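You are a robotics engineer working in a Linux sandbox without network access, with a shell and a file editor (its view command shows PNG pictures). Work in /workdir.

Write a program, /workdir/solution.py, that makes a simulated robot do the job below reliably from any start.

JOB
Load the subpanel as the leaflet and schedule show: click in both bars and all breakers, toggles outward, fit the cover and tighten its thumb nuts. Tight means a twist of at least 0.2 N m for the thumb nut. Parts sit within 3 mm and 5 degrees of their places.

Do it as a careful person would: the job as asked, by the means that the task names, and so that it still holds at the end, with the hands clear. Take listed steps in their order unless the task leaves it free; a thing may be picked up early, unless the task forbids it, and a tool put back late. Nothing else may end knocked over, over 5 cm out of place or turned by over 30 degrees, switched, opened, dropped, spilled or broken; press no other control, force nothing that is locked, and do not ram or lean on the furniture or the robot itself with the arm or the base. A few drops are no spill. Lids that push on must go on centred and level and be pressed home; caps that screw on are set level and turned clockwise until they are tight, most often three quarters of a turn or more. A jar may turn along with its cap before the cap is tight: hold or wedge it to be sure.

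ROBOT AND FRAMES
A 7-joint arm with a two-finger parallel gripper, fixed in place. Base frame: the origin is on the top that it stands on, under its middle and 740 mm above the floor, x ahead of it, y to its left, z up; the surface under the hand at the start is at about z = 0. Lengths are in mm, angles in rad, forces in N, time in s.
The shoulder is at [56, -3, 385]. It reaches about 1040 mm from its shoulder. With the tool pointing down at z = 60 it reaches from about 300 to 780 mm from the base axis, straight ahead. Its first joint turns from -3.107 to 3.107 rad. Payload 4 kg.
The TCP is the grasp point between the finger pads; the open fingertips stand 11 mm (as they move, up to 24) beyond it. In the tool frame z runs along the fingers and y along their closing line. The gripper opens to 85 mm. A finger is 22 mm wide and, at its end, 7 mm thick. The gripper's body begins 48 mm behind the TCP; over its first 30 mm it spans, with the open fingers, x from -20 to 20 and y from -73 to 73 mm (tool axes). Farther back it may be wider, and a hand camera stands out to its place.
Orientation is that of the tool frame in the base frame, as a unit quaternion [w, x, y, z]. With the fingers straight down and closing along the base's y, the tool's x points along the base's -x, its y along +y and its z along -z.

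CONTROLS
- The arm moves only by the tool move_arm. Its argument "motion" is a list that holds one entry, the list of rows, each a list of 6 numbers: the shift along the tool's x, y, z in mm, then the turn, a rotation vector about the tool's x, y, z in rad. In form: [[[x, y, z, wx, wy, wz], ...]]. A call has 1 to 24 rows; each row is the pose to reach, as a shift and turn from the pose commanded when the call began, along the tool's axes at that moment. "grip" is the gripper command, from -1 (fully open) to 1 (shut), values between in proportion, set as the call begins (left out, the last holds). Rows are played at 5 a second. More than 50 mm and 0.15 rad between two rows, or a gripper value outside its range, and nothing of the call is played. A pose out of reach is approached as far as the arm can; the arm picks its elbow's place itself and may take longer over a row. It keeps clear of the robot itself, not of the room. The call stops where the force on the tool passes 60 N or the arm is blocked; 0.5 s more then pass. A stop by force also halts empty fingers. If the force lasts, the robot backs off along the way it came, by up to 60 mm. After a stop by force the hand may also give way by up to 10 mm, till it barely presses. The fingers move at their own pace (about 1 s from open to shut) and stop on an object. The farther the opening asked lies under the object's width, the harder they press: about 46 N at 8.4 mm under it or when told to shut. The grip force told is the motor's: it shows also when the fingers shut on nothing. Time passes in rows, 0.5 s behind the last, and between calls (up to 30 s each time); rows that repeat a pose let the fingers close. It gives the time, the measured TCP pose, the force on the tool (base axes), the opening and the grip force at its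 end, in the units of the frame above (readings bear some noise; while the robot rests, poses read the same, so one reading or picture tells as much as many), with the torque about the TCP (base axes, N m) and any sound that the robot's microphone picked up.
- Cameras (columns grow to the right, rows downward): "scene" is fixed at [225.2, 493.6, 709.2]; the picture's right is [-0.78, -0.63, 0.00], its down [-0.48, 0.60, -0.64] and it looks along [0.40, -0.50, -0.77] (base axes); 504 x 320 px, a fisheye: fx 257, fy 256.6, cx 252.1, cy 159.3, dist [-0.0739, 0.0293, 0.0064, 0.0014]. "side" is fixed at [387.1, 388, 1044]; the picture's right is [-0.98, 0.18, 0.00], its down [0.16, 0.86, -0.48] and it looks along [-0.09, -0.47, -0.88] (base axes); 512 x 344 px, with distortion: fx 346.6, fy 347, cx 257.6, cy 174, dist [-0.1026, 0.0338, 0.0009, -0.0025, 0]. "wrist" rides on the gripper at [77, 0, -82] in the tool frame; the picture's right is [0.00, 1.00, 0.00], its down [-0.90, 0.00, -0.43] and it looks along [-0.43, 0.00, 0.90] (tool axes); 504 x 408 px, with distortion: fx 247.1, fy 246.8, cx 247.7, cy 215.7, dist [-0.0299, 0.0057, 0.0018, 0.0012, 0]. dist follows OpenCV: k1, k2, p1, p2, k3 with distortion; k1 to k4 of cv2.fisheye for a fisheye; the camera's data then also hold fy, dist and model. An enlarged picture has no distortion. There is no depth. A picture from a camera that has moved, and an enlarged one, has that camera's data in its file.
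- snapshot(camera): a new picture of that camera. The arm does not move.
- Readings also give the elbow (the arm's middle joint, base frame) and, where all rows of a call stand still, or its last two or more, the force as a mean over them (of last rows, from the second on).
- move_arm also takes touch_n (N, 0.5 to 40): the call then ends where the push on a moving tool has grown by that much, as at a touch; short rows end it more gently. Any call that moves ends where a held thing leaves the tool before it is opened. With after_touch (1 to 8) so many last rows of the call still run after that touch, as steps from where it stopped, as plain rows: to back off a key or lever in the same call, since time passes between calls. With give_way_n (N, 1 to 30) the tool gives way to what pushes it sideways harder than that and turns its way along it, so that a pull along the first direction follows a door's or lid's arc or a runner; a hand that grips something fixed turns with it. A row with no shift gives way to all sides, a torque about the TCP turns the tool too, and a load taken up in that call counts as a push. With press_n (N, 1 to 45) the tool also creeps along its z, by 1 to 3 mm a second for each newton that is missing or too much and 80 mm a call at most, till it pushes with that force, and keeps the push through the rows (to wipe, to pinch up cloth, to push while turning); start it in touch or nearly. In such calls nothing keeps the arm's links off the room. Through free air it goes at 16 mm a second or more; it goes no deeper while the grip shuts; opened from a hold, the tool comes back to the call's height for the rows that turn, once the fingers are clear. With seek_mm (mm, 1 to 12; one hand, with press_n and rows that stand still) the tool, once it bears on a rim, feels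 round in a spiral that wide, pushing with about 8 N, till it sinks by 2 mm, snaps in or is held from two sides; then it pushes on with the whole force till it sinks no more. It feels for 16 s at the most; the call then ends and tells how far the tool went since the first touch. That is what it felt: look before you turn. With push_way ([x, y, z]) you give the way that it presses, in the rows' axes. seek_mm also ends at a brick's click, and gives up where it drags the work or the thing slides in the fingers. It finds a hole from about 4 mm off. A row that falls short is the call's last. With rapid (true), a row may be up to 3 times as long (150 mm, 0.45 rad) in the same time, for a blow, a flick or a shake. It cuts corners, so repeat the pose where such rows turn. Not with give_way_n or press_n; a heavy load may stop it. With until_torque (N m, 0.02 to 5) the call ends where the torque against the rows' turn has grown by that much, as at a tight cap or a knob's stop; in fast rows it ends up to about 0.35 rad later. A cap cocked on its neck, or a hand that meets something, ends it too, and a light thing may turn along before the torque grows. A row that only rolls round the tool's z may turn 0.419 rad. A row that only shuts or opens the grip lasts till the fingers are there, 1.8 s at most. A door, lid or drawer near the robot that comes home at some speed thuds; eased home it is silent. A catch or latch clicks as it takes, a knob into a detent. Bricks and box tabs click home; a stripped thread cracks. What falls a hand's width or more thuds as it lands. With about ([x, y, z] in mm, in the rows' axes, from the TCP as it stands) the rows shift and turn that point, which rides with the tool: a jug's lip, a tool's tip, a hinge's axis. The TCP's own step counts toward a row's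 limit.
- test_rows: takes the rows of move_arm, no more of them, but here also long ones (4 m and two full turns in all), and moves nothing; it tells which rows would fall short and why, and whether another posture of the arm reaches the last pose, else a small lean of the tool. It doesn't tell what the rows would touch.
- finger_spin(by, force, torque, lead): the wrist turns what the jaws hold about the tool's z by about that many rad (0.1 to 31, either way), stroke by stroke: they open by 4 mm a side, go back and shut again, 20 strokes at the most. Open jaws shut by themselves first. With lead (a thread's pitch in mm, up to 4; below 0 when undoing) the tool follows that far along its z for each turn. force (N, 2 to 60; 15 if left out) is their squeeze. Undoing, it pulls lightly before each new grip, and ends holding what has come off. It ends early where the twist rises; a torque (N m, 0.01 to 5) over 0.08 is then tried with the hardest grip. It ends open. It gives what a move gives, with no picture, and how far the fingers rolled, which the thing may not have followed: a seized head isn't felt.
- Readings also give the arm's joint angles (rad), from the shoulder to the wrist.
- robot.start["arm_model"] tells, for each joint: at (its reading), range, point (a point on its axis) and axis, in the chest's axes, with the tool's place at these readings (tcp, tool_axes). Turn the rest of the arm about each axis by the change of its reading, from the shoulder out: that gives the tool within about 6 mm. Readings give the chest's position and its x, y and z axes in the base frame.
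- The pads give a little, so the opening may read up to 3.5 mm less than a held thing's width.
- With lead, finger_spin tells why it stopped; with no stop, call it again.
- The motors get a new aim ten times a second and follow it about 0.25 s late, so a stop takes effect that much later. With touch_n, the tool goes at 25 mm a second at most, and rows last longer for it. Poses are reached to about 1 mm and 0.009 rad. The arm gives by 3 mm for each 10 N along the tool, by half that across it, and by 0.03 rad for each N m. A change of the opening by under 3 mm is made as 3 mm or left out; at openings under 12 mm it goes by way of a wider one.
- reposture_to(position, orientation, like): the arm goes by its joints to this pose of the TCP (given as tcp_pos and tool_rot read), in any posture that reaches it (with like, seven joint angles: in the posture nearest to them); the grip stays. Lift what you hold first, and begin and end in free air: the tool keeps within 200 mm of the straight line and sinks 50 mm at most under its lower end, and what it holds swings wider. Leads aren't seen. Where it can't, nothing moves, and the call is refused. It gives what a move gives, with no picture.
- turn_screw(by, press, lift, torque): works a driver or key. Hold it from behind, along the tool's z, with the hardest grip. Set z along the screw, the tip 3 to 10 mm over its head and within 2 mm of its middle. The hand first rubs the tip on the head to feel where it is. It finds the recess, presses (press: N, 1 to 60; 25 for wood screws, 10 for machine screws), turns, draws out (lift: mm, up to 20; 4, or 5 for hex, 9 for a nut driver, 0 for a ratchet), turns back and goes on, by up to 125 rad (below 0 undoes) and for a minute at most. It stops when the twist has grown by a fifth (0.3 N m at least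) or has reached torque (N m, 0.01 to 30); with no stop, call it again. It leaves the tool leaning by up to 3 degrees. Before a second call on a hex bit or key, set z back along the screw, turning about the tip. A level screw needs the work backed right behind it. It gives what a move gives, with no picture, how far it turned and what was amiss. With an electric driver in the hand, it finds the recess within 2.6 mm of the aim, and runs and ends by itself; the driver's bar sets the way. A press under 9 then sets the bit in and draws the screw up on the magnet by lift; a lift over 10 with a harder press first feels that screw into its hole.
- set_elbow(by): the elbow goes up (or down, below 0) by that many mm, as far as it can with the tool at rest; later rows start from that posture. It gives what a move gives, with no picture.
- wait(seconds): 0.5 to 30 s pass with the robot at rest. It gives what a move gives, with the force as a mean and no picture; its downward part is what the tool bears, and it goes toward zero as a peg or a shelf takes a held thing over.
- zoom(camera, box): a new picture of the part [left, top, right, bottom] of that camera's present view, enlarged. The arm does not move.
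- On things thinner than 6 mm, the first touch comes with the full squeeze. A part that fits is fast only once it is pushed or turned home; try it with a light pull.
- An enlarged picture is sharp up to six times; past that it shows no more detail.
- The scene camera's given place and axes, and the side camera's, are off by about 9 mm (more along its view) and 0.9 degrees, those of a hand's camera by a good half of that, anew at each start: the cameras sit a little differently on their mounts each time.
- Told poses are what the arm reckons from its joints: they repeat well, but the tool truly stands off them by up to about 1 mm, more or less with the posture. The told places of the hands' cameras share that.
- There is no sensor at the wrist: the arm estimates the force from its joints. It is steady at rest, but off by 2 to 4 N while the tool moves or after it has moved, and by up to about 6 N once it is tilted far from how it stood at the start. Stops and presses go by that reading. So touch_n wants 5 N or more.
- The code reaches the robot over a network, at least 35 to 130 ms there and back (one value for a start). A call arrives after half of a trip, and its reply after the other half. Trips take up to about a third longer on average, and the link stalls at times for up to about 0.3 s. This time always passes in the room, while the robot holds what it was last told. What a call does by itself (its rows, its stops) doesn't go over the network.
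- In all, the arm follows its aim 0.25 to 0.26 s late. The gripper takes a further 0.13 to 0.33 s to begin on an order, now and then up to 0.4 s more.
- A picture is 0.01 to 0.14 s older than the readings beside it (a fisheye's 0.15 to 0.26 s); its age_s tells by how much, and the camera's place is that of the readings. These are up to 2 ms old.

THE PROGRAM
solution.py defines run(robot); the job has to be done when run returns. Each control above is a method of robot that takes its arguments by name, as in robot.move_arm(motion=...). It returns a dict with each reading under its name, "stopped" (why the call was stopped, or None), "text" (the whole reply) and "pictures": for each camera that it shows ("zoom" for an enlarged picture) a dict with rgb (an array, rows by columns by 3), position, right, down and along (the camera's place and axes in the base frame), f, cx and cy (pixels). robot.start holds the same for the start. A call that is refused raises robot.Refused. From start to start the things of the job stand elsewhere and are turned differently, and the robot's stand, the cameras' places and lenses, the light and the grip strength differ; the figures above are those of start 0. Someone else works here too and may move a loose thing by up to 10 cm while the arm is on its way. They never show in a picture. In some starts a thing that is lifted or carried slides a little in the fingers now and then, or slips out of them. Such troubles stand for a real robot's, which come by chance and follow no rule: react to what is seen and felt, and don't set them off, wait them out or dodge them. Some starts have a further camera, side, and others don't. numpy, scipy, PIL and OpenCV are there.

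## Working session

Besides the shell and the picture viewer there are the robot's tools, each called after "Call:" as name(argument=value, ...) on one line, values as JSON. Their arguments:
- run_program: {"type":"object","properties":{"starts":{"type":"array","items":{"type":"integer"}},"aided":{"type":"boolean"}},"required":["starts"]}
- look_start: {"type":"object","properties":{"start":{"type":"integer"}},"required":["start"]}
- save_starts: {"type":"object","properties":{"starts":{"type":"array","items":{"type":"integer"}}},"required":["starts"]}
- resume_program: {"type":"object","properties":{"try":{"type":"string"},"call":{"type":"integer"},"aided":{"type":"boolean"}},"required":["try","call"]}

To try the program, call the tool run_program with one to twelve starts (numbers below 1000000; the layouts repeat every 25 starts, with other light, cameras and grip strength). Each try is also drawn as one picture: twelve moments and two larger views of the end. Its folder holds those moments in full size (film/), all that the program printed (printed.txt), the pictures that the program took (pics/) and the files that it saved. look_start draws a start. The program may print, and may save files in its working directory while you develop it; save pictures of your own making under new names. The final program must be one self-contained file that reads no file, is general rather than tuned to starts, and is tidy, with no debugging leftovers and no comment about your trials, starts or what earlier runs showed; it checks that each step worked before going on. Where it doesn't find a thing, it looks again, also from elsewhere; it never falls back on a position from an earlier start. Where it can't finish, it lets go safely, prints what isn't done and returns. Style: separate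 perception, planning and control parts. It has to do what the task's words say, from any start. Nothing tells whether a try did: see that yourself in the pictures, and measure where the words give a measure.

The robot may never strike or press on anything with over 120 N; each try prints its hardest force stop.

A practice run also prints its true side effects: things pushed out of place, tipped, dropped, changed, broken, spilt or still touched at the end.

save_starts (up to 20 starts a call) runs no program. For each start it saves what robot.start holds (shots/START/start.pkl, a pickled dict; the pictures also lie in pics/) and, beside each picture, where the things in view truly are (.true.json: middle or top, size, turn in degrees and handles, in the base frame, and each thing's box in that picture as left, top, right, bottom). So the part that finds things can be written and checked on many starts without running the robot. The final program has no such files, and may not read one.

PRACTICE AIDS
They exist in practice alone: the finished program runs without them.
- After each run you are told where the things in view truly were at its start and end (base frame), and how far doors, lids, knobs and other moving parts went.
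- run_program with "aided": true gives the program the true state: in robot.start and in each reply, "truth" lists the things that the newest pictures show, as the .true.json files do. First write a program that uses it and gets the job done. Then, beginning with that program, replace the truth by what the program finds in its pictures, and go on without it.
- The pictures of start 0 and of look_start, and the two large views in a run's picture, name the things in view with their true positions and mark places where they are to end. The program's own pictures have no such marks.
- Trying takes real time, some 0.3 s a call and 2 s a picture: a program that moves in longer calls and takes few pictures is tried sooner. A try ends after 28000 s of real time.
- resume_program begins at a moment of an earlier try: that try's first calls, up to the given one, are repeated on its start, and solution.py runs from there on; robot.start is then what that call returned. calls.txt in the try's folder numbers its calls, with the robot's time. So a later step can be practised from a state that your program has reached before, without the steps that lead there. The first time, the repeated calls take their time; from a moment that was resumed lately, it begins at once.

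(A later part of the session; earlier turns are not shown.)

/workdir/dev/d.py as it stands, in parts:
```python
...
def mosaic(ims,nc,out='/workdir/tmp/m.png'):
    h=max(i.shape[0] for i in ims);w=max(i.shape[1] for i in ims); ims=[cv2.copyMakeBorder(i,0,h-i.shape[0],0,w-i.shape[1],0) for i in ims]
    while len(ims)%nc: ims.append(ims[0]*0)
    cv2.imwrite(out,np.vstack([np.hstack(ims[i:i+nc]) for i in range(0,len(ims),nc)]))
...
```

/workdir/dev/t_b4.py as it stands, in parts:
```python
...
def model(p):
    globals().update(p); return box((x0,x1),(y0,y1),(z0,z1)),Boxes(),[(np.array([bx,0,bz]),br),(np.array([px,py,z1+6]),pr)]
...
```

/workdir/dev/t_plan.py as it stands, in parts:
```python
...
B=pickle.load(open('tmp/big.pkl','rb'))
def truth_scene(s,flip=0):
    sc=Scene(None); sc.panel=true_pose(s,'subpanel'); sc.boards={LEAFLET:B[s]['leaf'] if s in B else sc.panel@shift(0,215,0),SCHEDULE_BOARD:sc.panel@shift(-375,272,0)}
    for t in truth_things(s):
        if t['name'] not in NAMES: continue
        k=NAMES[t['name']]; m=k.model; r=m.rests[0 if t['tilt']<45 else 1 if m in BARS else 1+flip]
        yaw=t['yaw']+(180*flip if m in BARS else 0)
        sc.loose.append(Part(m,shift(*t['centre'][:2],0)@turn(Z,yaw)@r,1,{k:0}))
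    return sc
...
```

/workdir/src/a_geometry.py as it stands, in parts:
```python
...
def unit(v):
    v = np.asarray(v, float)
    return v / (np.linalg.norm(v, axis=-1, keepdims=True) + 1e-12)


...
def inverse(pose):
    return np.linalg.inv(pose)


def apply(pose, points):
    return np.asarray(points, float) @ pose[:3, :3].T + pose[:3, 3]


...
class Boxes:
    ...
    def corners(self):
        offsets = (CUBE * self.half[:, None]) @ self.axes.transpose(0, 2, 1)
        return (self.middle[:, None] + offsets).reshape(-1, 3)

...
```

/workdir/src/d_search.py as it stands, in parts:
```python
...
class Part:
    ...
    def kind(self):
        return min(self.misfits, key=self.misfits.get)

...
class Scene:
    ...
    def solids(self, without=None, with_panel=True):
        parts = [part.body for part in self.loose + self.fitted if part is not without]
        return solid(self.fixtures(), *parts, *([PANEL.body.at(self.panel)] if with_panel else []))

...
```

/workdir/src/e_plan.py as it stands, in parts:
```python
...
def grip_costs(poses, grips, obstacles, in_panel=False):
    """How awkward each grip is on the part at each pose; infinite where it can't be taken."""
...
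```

```bash
cd /workdir && cat > dev/t_fail.py <<'E'
from t_plan import *
def plot(sc,part,tag):
    im=np.full((400,400,3),255,np.uint8); c=apply(inverse(sc.panel),part.middle)
    for B,col in((sc.solids(part),(0,0,0)),(part.body,(0,0,255))):
        for C in B.at(inverse(sc.panel)).corners().reshape(-1,8,3):
            P=((C[:,:2]-c[:2])*[1,-1]+200).astype(np.int32); cv2.polylines(im,[cv2.convexHull(P)],True,col,1)
    b=(apply(inverse(sc.panel),SHOULDER)[:2]-c[:2])*[1,-1]; cv2.arrowedLine(im,(200,200),tuple((200+unit(b)*150).astype(int)),(0,200,0),1); cv2.putText(im,f'{tag} r={np.linalg.norm(b):.0f} z={c[2]:.0f}',(4,16),0,.6,(255,0,0),2); im[-1]=0; im[:,-1]=0
    return im
ims=[]
for s in (list(map(int,sys.argv[1:])) or range(25)):
    sc=truth_scene(s)
    for pl in PLACES[:-2]:
        c=[p for p in sc.loose if p.kind is pl.kind]
        if not c: print(s,'none',pl.kind.name); continue
        k=[grip_costs(p.pose,p.model.grips,sc.solids(p)).min() for p in c]; p=c[int(np.argmin(k))]
        if np.isinf(min(k)): ims.append(plot(sc,p,f'{s} {pl.kind.name[:7]}'))
        sc.loose.remove(p); p.pose=sc.panel@pl.pose; sc.fitted.append(p)
print(len(ims)); mosaic(ims,5)
E
python dev/t_fail.py
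```

```text
17
```

View /workdir/tmp/m.png

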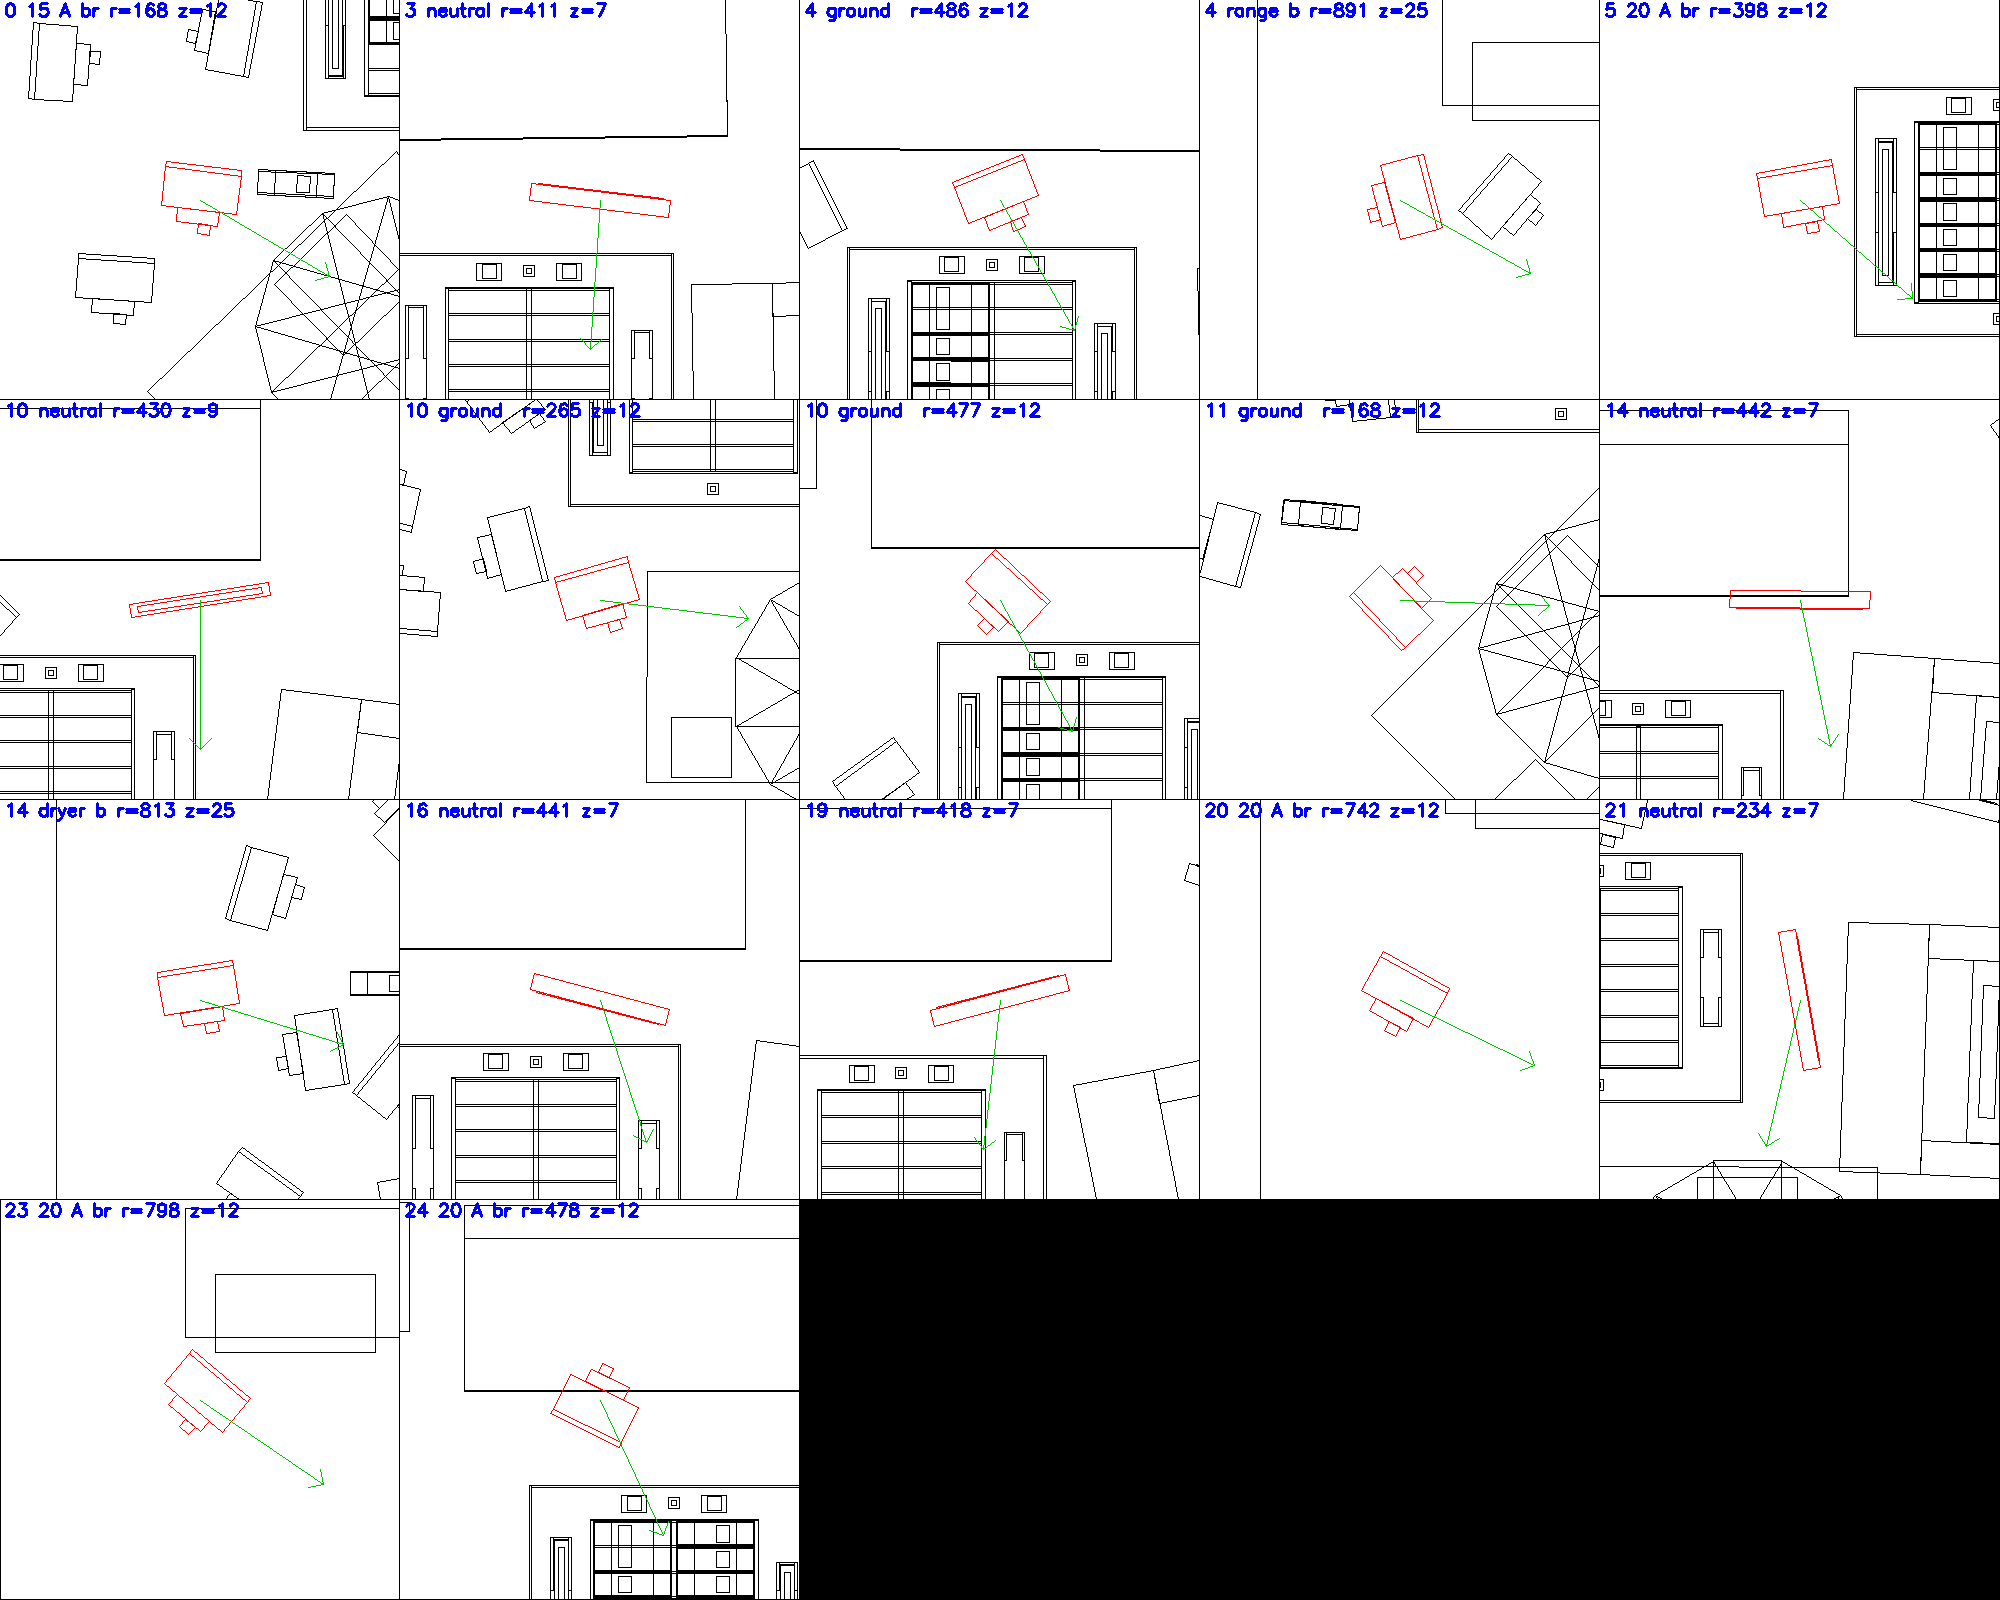

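```bash
cd /workdir; wc -l src/*.py dev/*.py; cat src/a_geometry.py src/b_things.py
```

```text
   203 src/a_geometry.py
   291 src/b_things.py
   216 src/c_vision.py
   303 src/d_search.py
   247 src/e_plan.py
    51 dev/ba.py
    10 dev/build.py
    29 dev/d.py
    83 dev/efit.py
    18 dev/g_br.py
    17 dev/g_br2.py
    20 dev/g_c.py
    20 dev/g_c2.py
    22 dev/g_pan2.py
    21 dev/g_panel.py
    30 dev/geo.py
    25 dev/kin0.py
    22 dev/layouts.py
   137 dev/lib.py
    12 dev/mos.py
    52 dev/pcal.py
     9 dev/t1.py
     9 dev/t_b2.py
    14 dev/t_b3.py
    10 dev/t_b4.py
    16 dev/t_big.py
    34 dev/t_board.py
    12 dev/t_cal.py
    26 dev/t_col.py
    18 dev/t_fail.py
    27 dev/t_id.py
    29 dev/t_plan.py
     6 dev/t_ring.py
    18 dev/t_scene.py
    26 dev/t_small.py
    17 dev/tri.py
  2100 total
"""Loads the subpanel: both bars, twelve breakers, the cover and its two thumb nuts.

The file has five parts: geometry, the job's things, perception, planning and control.
Lengths are in mm. A pose is a 4 x 4 matrix in the base frame unless said otherwise.
"""
import itertools
from dataclasses import dataclass, field
from functools import lru_cache

import cv2
import numpy as np
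from scipy.sparse.csgraph import dijkstra
from scipy.spatial.transform import Rotation

# ======================================================================================
# Geometry
# ======================================================================================

X, Y, Z = np.eye(3)
SAME = np.eye(4)


def unit(v):
    v = np.asarray(v, float)
    return v / (np.linalg.norm(v, axis=-1, keepdims=True) + 1e-12)


def shift(*offset):
    pose = np.eye(4)
    pose[:3, 3] = np.ravel(offset)
    return pose


def twist(rotvec):
    pose = np.eye(4)
    pose[:3, :3] = cv2.Rodrigues(np.asarray(rotvec, float))[0]
    return pose


def turn(axis, degrees):
    return twist(unit(axis) * np.radians(degrees))


def frame(origin, x_axis, z_axis):
    """The pose with this z axis whose x axis is as near to the given one as can be."""
    z = unit(z_axis)
    x = unit(x_axis - z * np.dot(x_axis, z))
    pose = shift(origin)
    pose[:3, :3] = np.column_stack([x, np.cross(z, x), z])
    return pose


def about(point, motion):
    """The motion carried out about a point instead of the origin."""
    return shift(point) @ motion @ shift(-np.asarray(point))


def inverse(pose):
    return np.linalg.inv(pose)


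def apply(pose, points):
    return np.asarray(points, float) @ pose[:3, :3].T + pose[:3, 3]


def rotvec(pose):
    return Rotation.from_matrix(pose[..., :3, :3]).as_rotvec()


def difference(a, b):
    """Distance (mm) and angle (degrees) between two poses."""
    return np.linalg.norm(a[:3, 3] - b[:3, 3]), np.degrees(np.linalg.norm(rotvec(inverse(a) @ b)))


def blend(a, b, share):
    pose = a @ twist(share * rotvec(inverse(a) @ b))
    pose[:3, 3] = a[:3, 3] + share * (b[:3, 3] - a[:3, 3])
    return pose


def heading(degrees):
    return np.array([np.cos(np.radians(degrees)), np.sin(np.radians(degrees)), 0.0])


def bearing(v):
    return np.degrees(np.arctan2(v[1], v[0]))


CUBE = np.array(list(itertools.product((-1.0, 1.0), repeat=3)))


class Boxes:
    """A solid made of boxes, each with its middle, half sizes and axes."""

    def __init__(self, middle=(), half=(), axes=None):
        self.middle = np.reshape(middle, (-1, 3)).astype(float)
        self.half = np.reshape(half, (-1, 3)).astype(float)
        self.axes = np.tile(np.eye(3), (len(self), 1, 1)) if axes is None else axes

    def __len__(self):
        return len(self.middle)

    def __getitem__(self, which):
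        return Boxes(self.middle[which], self.half[which], self.axes[which].reshape(-1, 3, 3))

    def __add__(self, other):
        return Boxes(np.vstack([self.middle, other.middle]), np.vstack([self.half, other.half]),
                     np.vstack([self.axes, other.axes]))

    def at(self, pose):
        return Boxes(apply(pose, self.middle), self.half, pose[:3, :3] @ self.axes)

    def grown(self, margin):
        return Boxes(self.middle, self.half + margin, self.axes)

    def corners(self):
        offsets = (CUBE * self.half[:, None]) @ self.axes.transpose(0, 2, 1)
        return (self.middle[:, None] + offsets).reshape(-1, 3)

    def faces(self, share):
        """Nine points on the middle part of each face, and the face's normal at each."""
        spots = np.array([np.roll([side, a, b], axis) for axis in range(3) for side in (-1, 1)
                          for a in (-share, 0, share) for b in (-share, 0, share)])
        normals = np.trunc(spots) @ self.axes.transpose(0, 2, 1)
        points = self.middle[:, None] + (spots * self.half[:, None]) @ self.axes.transpose(0, 2, 1) + 0.2 * normals
        return points.reshape(-1, 3), normals.reshape(-1, 3)

    def local(self, points):
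        """Points (p, 3) in each box's own frame: (boxes, 3, p)."""
        return self.axes.transpose(0, 2, 1) @ (points.T - self.middle[..., None])

    def distance(self, points):
        """Distance of each point from each box: (boxes, p)."""
        return np.linalg.norm(np.maximum(abs(self.local(points)) - self.half[..., None], 0), axis=1)

    def pierced(self, starts, ends):
        """How far along each line it last leaves the solid, as a share of the line; 0 if it misses."""
        start = self.local(starts)
        way = self.local(ends) - start + 1e-9
        centre, spread = -start / way, self.half[..., None] / abs(way)
        enter, leave = (centre - spread).max(1), (centre + spread).min(1)
        return np.where((enter < leave) & (enter < 1), leave, 0).max(0, initial=0)

    def hide(self, points, eye):
        """Tells for each point whether the solid lies between it and the eye."""
        return self.pierced(points, eye[None]) > 0

    def top(self, points):
        """How high the solid reaches above each point."""
        return 2000 * self.pierced(points, points + 2000 * Z)

    def gaps(self, poses, other, enough=30.0):
        """Gap of this solid at each pose to another solid, up to `enough`; below 0 they overlap."""
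        poses = np.reshape(poses, (-1, 4, 4))
        result = np.full(len(poses), float(enough))
        middle = self.middle @ poses[:, :3, :3].transpose(0, 2, 1) + poses[:, None, :3, 3]
        reach = np.linalg.norm(self.half, axis=1) + enough
        low, high = (middle - reach[:, None]).min((0, 1)), (middle + reach[:, None]).max((0, 1))
        extent = (abs(other.axes) @ other.half[:, :, None])[..., 0]
        other = other[((other.middle + extent > low) & (other.middle - extent < high)).all(1)]
        if not len(other):
            return result
        near = other.distance(middle.reshape(-1, 3)).reshape(len(other), len(poses), -1) < reach
        j, n, i = np.nonzero(near)
        back = other.axes[j].transpose(0, 2, 1)
        offset = (back @ (middle[n, i] - other.middle[j])[..., None])[..., 0]
        axes = back @ poses[n, :3, :3] @ self.axes[i]
        np.minimum.at(result, n, separation(offset, axes, self.half[i], other.half[j], enough))
        return result


def separation(offset, axes, half, fixed_half, enough):
    """Separating-axis gap of pairs of boxes; the first is given in the frame of the second."""
    size = abs(axes)
    gap = np.maximum(
        (abs(offset) - fixed_half - np.einsum('nij,nj->ni', size, half)).max(1),
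        (abs(np.einsum('nij,ni->nj', axes, offset)) - half - np.einsum('nij,ni->nj', size, fixed_half)).max(1))
    close = gap < enough
    t, r, s, a, b = offset[close, :, None], axes[close], size[close], fixed_half[close, :, None], half[close, None]
    p, q = [1, 2, 0], [2, 0, 1]
    crossed = (abs(t[:, q] * r[:, p] - t[:, p] * r[:, q]) - a[:, p] * s[:, q] - a[:, q] * s[:, p]
               - b[:, :, p] * s[:, :, q] - b[:, :, q] * s[:, :, p])
    sine = np.sqrt(np.maximum(1 - r * r, 1e-9))
    gap[close] = np.maximum(gap[close], np.where(sine > 0.05, crossed / sine, -np.inf).max((1, 2)))
    return gap


def box(x, y, z):
    """One box from its three spans; a single number stands for a span about zero."""
    spans = np.array([(-s, s) if np.isscalar(s) else s for s in (x, y, z)], float)
    return Boxes(spans.mean(1), abs(spans[:, 1] - spans[:, 0]) / 2)


def solid(*parts):
    return sum(parts, Boxes())


def mirrored(boxes, axis):
    """The solid together with its mirror image across the plane normal to an axis."""
    flip = np.diag(1 - 2 * axis)
    return boxes + Boxes(boxes.middle @ flip, boxes.half, flip @ boxes.axes @ flip)


# ======================================================================================
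# The robot's and the job's things
# ======================================================================================

FULL_OPENING = 85.0
CAMERA_ON_TOOL = frame([77, 0, -82], Y, np.array([-0.4317, 0, 0.902]))


def fingertip(opening):
    """How far the fingertips stand beyond the TCP: they swing forward as they close."""
    return np.sqrt(57.5 ** 2 - (opening / 2 - 5.5) ** 2) - 33.2


def link(a, b, half_width, half_thickness):
    """A finger link between two (y, z) points of the tool frame."""
    a, b = np.array([0, *a]), np.array([0, *b])
    return box(half_width, half_thickness, np.linalg.norm(b - a) / 2).at(frame((a + b) / 2, X, b - a))


@lru_cache(maxsize=None)
def fingers(opening):
    pad, tip = opening / 2, fingertip(opening)
    return mirrored(solid(
        box(11, (pad, pad + 7.5), (tip - 20, tip)),
        box(11, (pad, pad + 10), (tip - 38, tip - 20)),
        box(14, (pad + 1, pad + 15), (tip - 52, tip - 37)),
        link((pad + 8, tip - 42), (pad + 30, tip - 51), 14, 7),
        link((13, -78), (pad + 8, tip - 44), 20, 6),
        box(14, (25, max(pad + 31, 62)), (-95, tip - 50))), Y)


@lru_cache(maxsize=None)
def hand(opening):
    """Fingers, palm, camera and wrist in the tool frame."""
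    return fingers(opening) + solid(box(30, 38, (-90, -64)), box(39, 39, (-150, -90)), box(42, 42, (-350, -150)),
                                    box((35, 102), 26, (-135, -70)), box((35, 85), 46, (-185, -145)))


class Shape:
    """A solid with points along the edges that a camera can see on it. `warm` is the part of
    it that is copper or yellow; the rest is some shade of grey."""

    def __init__(self, body, step, bevel=0.0, rings=(), drawn=None, warm=Boxes()):
        self.body, self.warm = body, warm
        self.drawn = body if drawn is None else drawn
        corners = body.corners()
        self.low, self.high = corners.min(0), corners.max(0)
        self.middle, self.radius = (self.low + self.high) / 2, np.linalg.norm(self.high - self.low) / 2
        rows = [self.box_edges(step, bevel)] + [self.ring_edge(step, *ring) for ring in rings]
        self.sharp, self.points, self.tangents = (np.vstack(column) for column in zip(*rows))

    def box_edges(self, step, bevel):
        rows = []
        for middle, half, axes in zip(self.drawn.middle, self.drawn.half, self.drawn.axes):
            for along, s, t in itertools.product(range(3), (-1, 1), (-1, 1)):
                count = int(2 * (half[along] - 1) / step + 0.6)
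                u, v = s * axes[:, along - 1], t * axes[:, along - 2]
                for k in range(count):
                    run = (half[along] - 1) * ((2 * k + 1) / count - 1)
                    rows.append([middle + run * axes[:, along] + half[along - 1] * u + half[along - 2] * v,
                                 axes[:, along], u, v])
        point, tangent, u, v = np.reshape(rows, (-1, 4, 3)).transpose(1, 0, 2)
        filled = sum((self.drawn.distance(point + 0.2 * (s * u + t * v)) == 0).any(0).astype(int)
                     for s, t in itertools.product((-1, 1), (-1, 1)))
        rounded = point - bevel * (u + v) * (filled == 1)[:, None]
        keep = filled % 2 == 1
        return point[keep], rounded[keep], tangent[keep]

    @staticmethod
    def ring_edge(step, middle, radius):
        angle = np.linspace(0, 2 * np.pi, max(8, int(2 * np.pi * radius / step)), endpoint=False)
        point = middle + radius * np.column_stack([np.cos(angle), np.sin(angle), 0 * angle])
        return point, point, np.column_stack([-np.sin(angle), np.cos(angle), 0 * angle])


# The panel's frame: x to the right, y to the back where the lugs are, origin under its middle.
PITCH, COLUMN, SLOT_FLOOR = 25.4, 41.5, 14.0
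BAR_COLUMN, BAR_FLOOR = 113.0, 38.0
STUD, STUD_TOP, COVER_SEAT = 107.0, 84.0, 66.0


def bar_holder(x, half_length):
    lips = mirrored(mirrored(box((7.7, 10.2), (20, half_length + 3.1), (BAR_FLOOR, 41.7)), X)
                    + box(7.7, (half_length + 0.7, half_length + 3.1), (BAR_FLOOR, 41.7)), Y)
    return (box(10.2, half_length + 3.1, (4, BAR_FLOOR)) + lips).at(shift(x, 0, 0))


def panel_shape():
    walls = mirrored(box((142.3, 144.8), 124.8, (4, 65.6)), X) + mirrored(box(142.3, (122.3, 124.8), (4, 65.6)), Y)
    slots = solid(box(84, 91, (4, SLOT_FLOOR)), mirrored(box((80.3, 84), 90, (SLOT_FLOOR, 21.4)), X),
                  *[box(80.3, (k * PITCH - 1, k * PITCH + 1), (SLOT_FLOOR, 18.8)) for k in np.arange(-3.5, 4)])
    bus = box(2.4, 89.5, (SLOT_FLOOR, 25.4))
    body = solid(box(144.8, 124.8, (0, 4)), walls, slots, bus, bar_holder(-BAR_COLUMN, 70),
                 bar_holder(BAR_COLUMN, 45), mirrored(box((27.3, 52.3), (98, 115), (4, 29)), X))
    studs = mirrored(box(5.5, (STUD - 5.5, STUD + 5.5), (4, COVER_SEAT))
                     + box(2.5, (STUD - 2.5, STUD + 2.5), (COVER_SEAT, STUD_TOP)), Y)
    return Shape(body + studs + mirrored(box((33, 47), (100, 114), (29, 35)), X), step=9, drawn=body, warm=bus)


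def cover_shape():
    plate = solid(mirrored(box((64.1, 145), 125, (0, 2)), X), mirrored(box(64.1, (91, 125), (0, 2)), Y),
                  box(19.1, 91, (0, 2)))
    holes = [(np.array([0, side * STUD, 2.0]), 3.9) for side in (-1, 1)]
    return Shape(plate + box(8, 66, (2, 18)), step=8, rings=holes, drawn=plate)


def breaker_shape(poles):
    """Origin under its middle; the toggle sits toward +x, which is to face outward."""
    half = poles * PITCH / 2 - 0.3
    body = solid(box(38, half - 1.4, (0, 5.4)), box(38, half, (5.4, 44)), box(21, half, (44, 58)),
                 box((1.2, 13.9), half - 4.3, (58, 68)))
    return Shape(body, step=4, bevel=0.35)


def bar_shape(length, copper):
    """Origin under its middle, long along y, the screws on top."""
    body = box(7, length / 2, (0, 17))
    return Shape(body + box(3, length / 2 - 7, (17, 18)), step=4, bevel=0.15, drawn=body,
                 warm=body if copper else Boxes())


def nut_shape():
    body = solid(*[box(12.4, 3.4, (0, 14)).at(turn(Z, angle)) for angle in range(0, 180, 30)])
    return Shape(body, step=2.5, drawn=Boxes(), rings=[(14 * Z, 12.7), (0 * Z, 12.7), (14 * Z, 2.5)], warm=body)


def board_shape(width, span, lean, foot, printed):
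    """A sheet that leans back from its foot, which is the origin, with printed fields."""
    sheet = box(width / 2, span, (-3, 0)).at(turn(X, 90 - lean))
    fields = solid(*[box(across, up, (0, 0.3)) for across, up in printed]).at(turn(X, 90 - lean))
    return Shape(sheet + foot, step=10, drawn=sheet + fields)


PANEL, COVER, NUT = panel_shape(), cover_shape(), nut_shape()
SINGLE, DOUBLE = breaker_shape(1), breaker_shape(2)
LONG_BAR, SHORT_BAR = bar_shape(140, copper=False), bar_shape(90, copper=True)
LEAFLET = board_shape(420, (8, 308), 30, box(210, (5, 190), (0, 8)), [(200, (102, 189))])
SCHEDULE_BOARD = board_shape(220, (15, 315), 25, box(80, (-8, 70), (0, 20)),
                             [((-99, -5), (66, 121)), ((-99, -5), (150, 231)),
                              ((5, 99), (39, 66)), ((5, 99), (94, 176))])
STAND = solid(box((-90, 121), (-130, 216), (67, 101)), box(30, 30, (101, 1200)).at(shift(-55, 161, 0)),
              *[box(127, 34, (0, 67)).at(turn(Z, angle)) for angle in range(0, 180, 30)],
              box(50, 50, (101, 440)).at(shift(60, 0, 0)))
PANEL_HULL = box(144.8, 124.8, (0, 65.6))
# The work keeps within this far of the panel, which stands in the middle of the worktop.
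FENCE = mirrored(box((670, 2000), 2000, (0, 1200)), X) + mirrored(box(670, (540, 2000), (0, 1200)), Y)


def resting(shape, tip):
    """The pose in which the shape, tipped over like this, lies on the table above the origin."""
    corners = apply(tip, shape.body.corners())
    middle = (corners.min(0) + corners.max(0)) / 2
    return shift(-middle[0], -middle[1], -corners[:, 2].min()) @ tip


@dataclass(eq=False)
class Grip:
    pose: np.ndarray        # of the tool, in the part's frame
    width: float
    drawback: float = 0.0

    def opening(self, in_panel=False):
        """How far the fingers stand open to come to the part and to leave it."""
        return int(min(self.width + (6 if in_panel else 12), FULL_OPENING))


def pinches(closing, width, toward_hand, tip, drawback=0.0):
    """The two grips, one for each side of the camera, that put the fingertips' middle at `tip`."""
    return [Grip(frame(tip + fingertip(width) * toward_hand, side * np.cross(closing, toward_hand), -toward_hand),
                 width, drawback) for side in (1, -1)]


def sine_cosine(degrees):
    return np.sin(np.radians(degrees)), np.cos(np.radians(degrees))


def breaker_grips(shape):
    """By the ends of the raised block, either within its width, to go in beside a neighbour, or
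    clear of the table when it lies on its side; or else by the body."""
    half, grips = shape.high[1], pinches(X, 42, Z, 45.7 * Z)
    for side, angle in itertools.product((-1, 1), (8, 15, 22, 30, 37)):
        sin, cos = sine_cosine(angle)
        across = min(0, half - 1.7 - 11 * cos - 12.3 * sin / cos)
        grips += pinches(X, 42, side * sin * Y + cos * Z, side * across * Y + (45.7 + 11 * sin) * Z, 0.5 * sin * cos)
    for side, angle in itertools.product((-1, 1), range(0, 136, 15)):
        sin, cos = sine_cosine(angle)
        across = max(3.5 - half + 11 * abs(cos), half - 25)
        if 15 <= angle <= 105:
            tip = side * across * Y + (45.7 + 11 * sin + 1.3 * max(0, -cos) * (half - across)) * Z
            grips += pinches(X, 42, side * sin * Y + cos * Z, tip, 0.5 * abs(cos))
        grips += pinches(X, 76, side * sin * Y + cos * Z, side * across * Y + 26 * Z, 0.8)
        grips += pinches(Y, 2 * half, side * sin * X + cos * Z, 12 * side * sin * X + (26 + 10 * cos) * Z, 0.8)
    return grips


def bar_grips(shape):
    """By the sides, which fits into the holder, or by top and bottom."""
    grips, end = [], shape.high[1] - 12
    for angle, along in itertools.product(range(-60, 61, 15), (-end, -16, 0, 16, end)):
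        sin, cos = sine_cosine(angle)
        rise, drawback = 11 * abs(sin), 0.6 * sin ** 2 + abs(along) / 40
        if abs(along) < end:
            grips += pinches(X, 14, sin * Y + cos * Z, (along - 4 * sin) * Y + (4.5 + rise) * Z, drawback)
        for side in (-1, 1):
            tip = (along - 4 * sin) * Y + side * (rise - 4.5) * X + 9 * Z
            grips += pinches(Z, 18, sin * Y + side * cos * X, tip, drawback)
    return grips


def tilted_grips(width, height, tilts, yaws):
    """Grips from above across x, the fingertips' lowest corner at this height."""
    grips = []
    for tilt, yaw in itertools.product(tilts, yaws):
        (sin, cos), spin = sine_cosine(tilt), turn(Z, yaw)
        tip = -4 * sin * Y + (height + 11 * abs(sin)) * Z
        grips += pinches(apply(spin, X), width, apply(spin, sin * Y + cos * Z), apply(spin, tip), 2 * sin ** 2)
    return grips


@dataclass(eq=False)
class Model:
    """A shape of part: the ways it can lie (upright first), be gripped, and be turned in its place."""
    shape: Shape
    tips: list
    grips: list
    yaws: tuple = (0,)

    @property
    def rests(self):
        return [resting(self.shape, tip) for tip in self.tips]


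BREAKER_TIPS = [SAME, turn(X, 90), turn(X, -90), turn(Y, 90), turn(Y, -90)]
BAR_TIPS = [SAME, turn(Y, 90), turn(X, 90), turn(X, -90), turn(Y, 180)]
ONE_POLE, TWO_POLE = (Model(shape, BREAKER_TIPS, breaker_grips(shape)) for shape in (SINGLE, DOUBLE))
LONG, SHORT = (Model(shape, BAR_TIPS, bar_grips(shape), (0, 180)) for shape in (LONG_BAR, SHORT_BAR))
PLATE = Model(COVER, [SAME], tilted_grips(16, 4.5, range(-40, 41, 10), [0]), (0, 180))
KNOB = Model(NUT, [SAME], tilted_grips(25, 2.5, range(-40, 41, 10), range(0, 180, 30)), range(0, 360, 30))
BREAKERS, BARS = (ONE_POLE, TWO_POLE), (LONG, SHORT)


@dataclass(eq=False)
class Kind:
    """A kind of part. Breakers differ in how light the body is against the table, and in the
    toggle's shade against the body."""
    name: str
    model: Model
    lightness: float = None
    toggle: tuple = None


DRYER = Kind('dryer breaker', TWO_POLE, -0.55, (0.12, -0.05, 0.3))
RANGE = Kind('range breaker', TWO_POLE, 0.13, (-0.32, 0.97, -0.04))
FIFTEEN = Kind('15 A breaker', ONE_POLE, -0.55, (0.21, -0.49, -0.08))
TWENTY = Kind('20 A breaker', ONE_POLE, 0.13, (-0.45, 0.74, -0.29))
GROUND_FAULT = Kind('ground fault breaker', ONE_POLE, 0.5, (-1.3, 0.0, 0.0))
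ARC_FAULT = Kind('arc fault breaker', ONE_POLE, 0.5, (-0.76, -0.14, -0.23))
NEUTRAL_BAR, GROUND_BAR = Kind('neutral bar', LONG), Kind('ground bar', SHORT)
PANEL_COVER, THUMB_NUT = Kind('cover', PLATE), Kind('thumb nut', KNOB)
KINDS = [DRYER, RANGE, FIFTEEN, TWENTY, GROUND_FAULT, ARC_FAULT, NEUTRAL_BAR, GROUND_BAR, PANEL_COVER, THUMB_NUT]


@dataclass(eq=False)
class Place:
    """Where a part belongs, in the panel's frame."""
    kind: Kind
    pose: np.ndarray
    where: str


def column(name, side, kinds):
    """The places of one column of the schedule, from the lugs to the front, toggles outward."""
    places, edge = [], 3.5 * PITCH
    for number, kind in enumerate(kinds, 1):
        width = PITCH * (2 if kind.model is TWO_POLE else 1)
        pose = shift(side * COLUMN, edge - width / 2, SLOT_FLOOR) @ turn(Z, 90 - 90 * side)
        places.append(Place(kind, pose, f'{name} column, place {number}'))
        edge -= width
    return places


# In the leaflet's order.
PLACES = [Place(NEUTRAL_BAR, shift(-BAR_COLUMN, 0, BAR_FLOOR), 'left holder'),
          Place(GROUND_BAR, shift(BAR_COLUMN, 0, BAR_FLOOR), 'right holder'),
          *column('left', -1, [DRYER, FIFTEEN, GROUND_FAULT, FIFTEEN, FIFTEEN, GROUND_FAULT]),
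          *column('right', 1, [TWENTY, ARC_FAULT, TWENTY, RANGE, ARC_FAULT, TWENTY]),
          Place(PANEL_COVER, shift(0, 0, COVER_SEAT), 'on the studs'),
          Place(THUMB_NUT, shift(0, STUD, COVER_SEAT + 2), 'back stud'),
          Place(THUMB_NUT, shift(0, -STUD, COVER_SEAT + 2), 'front stud')]
```

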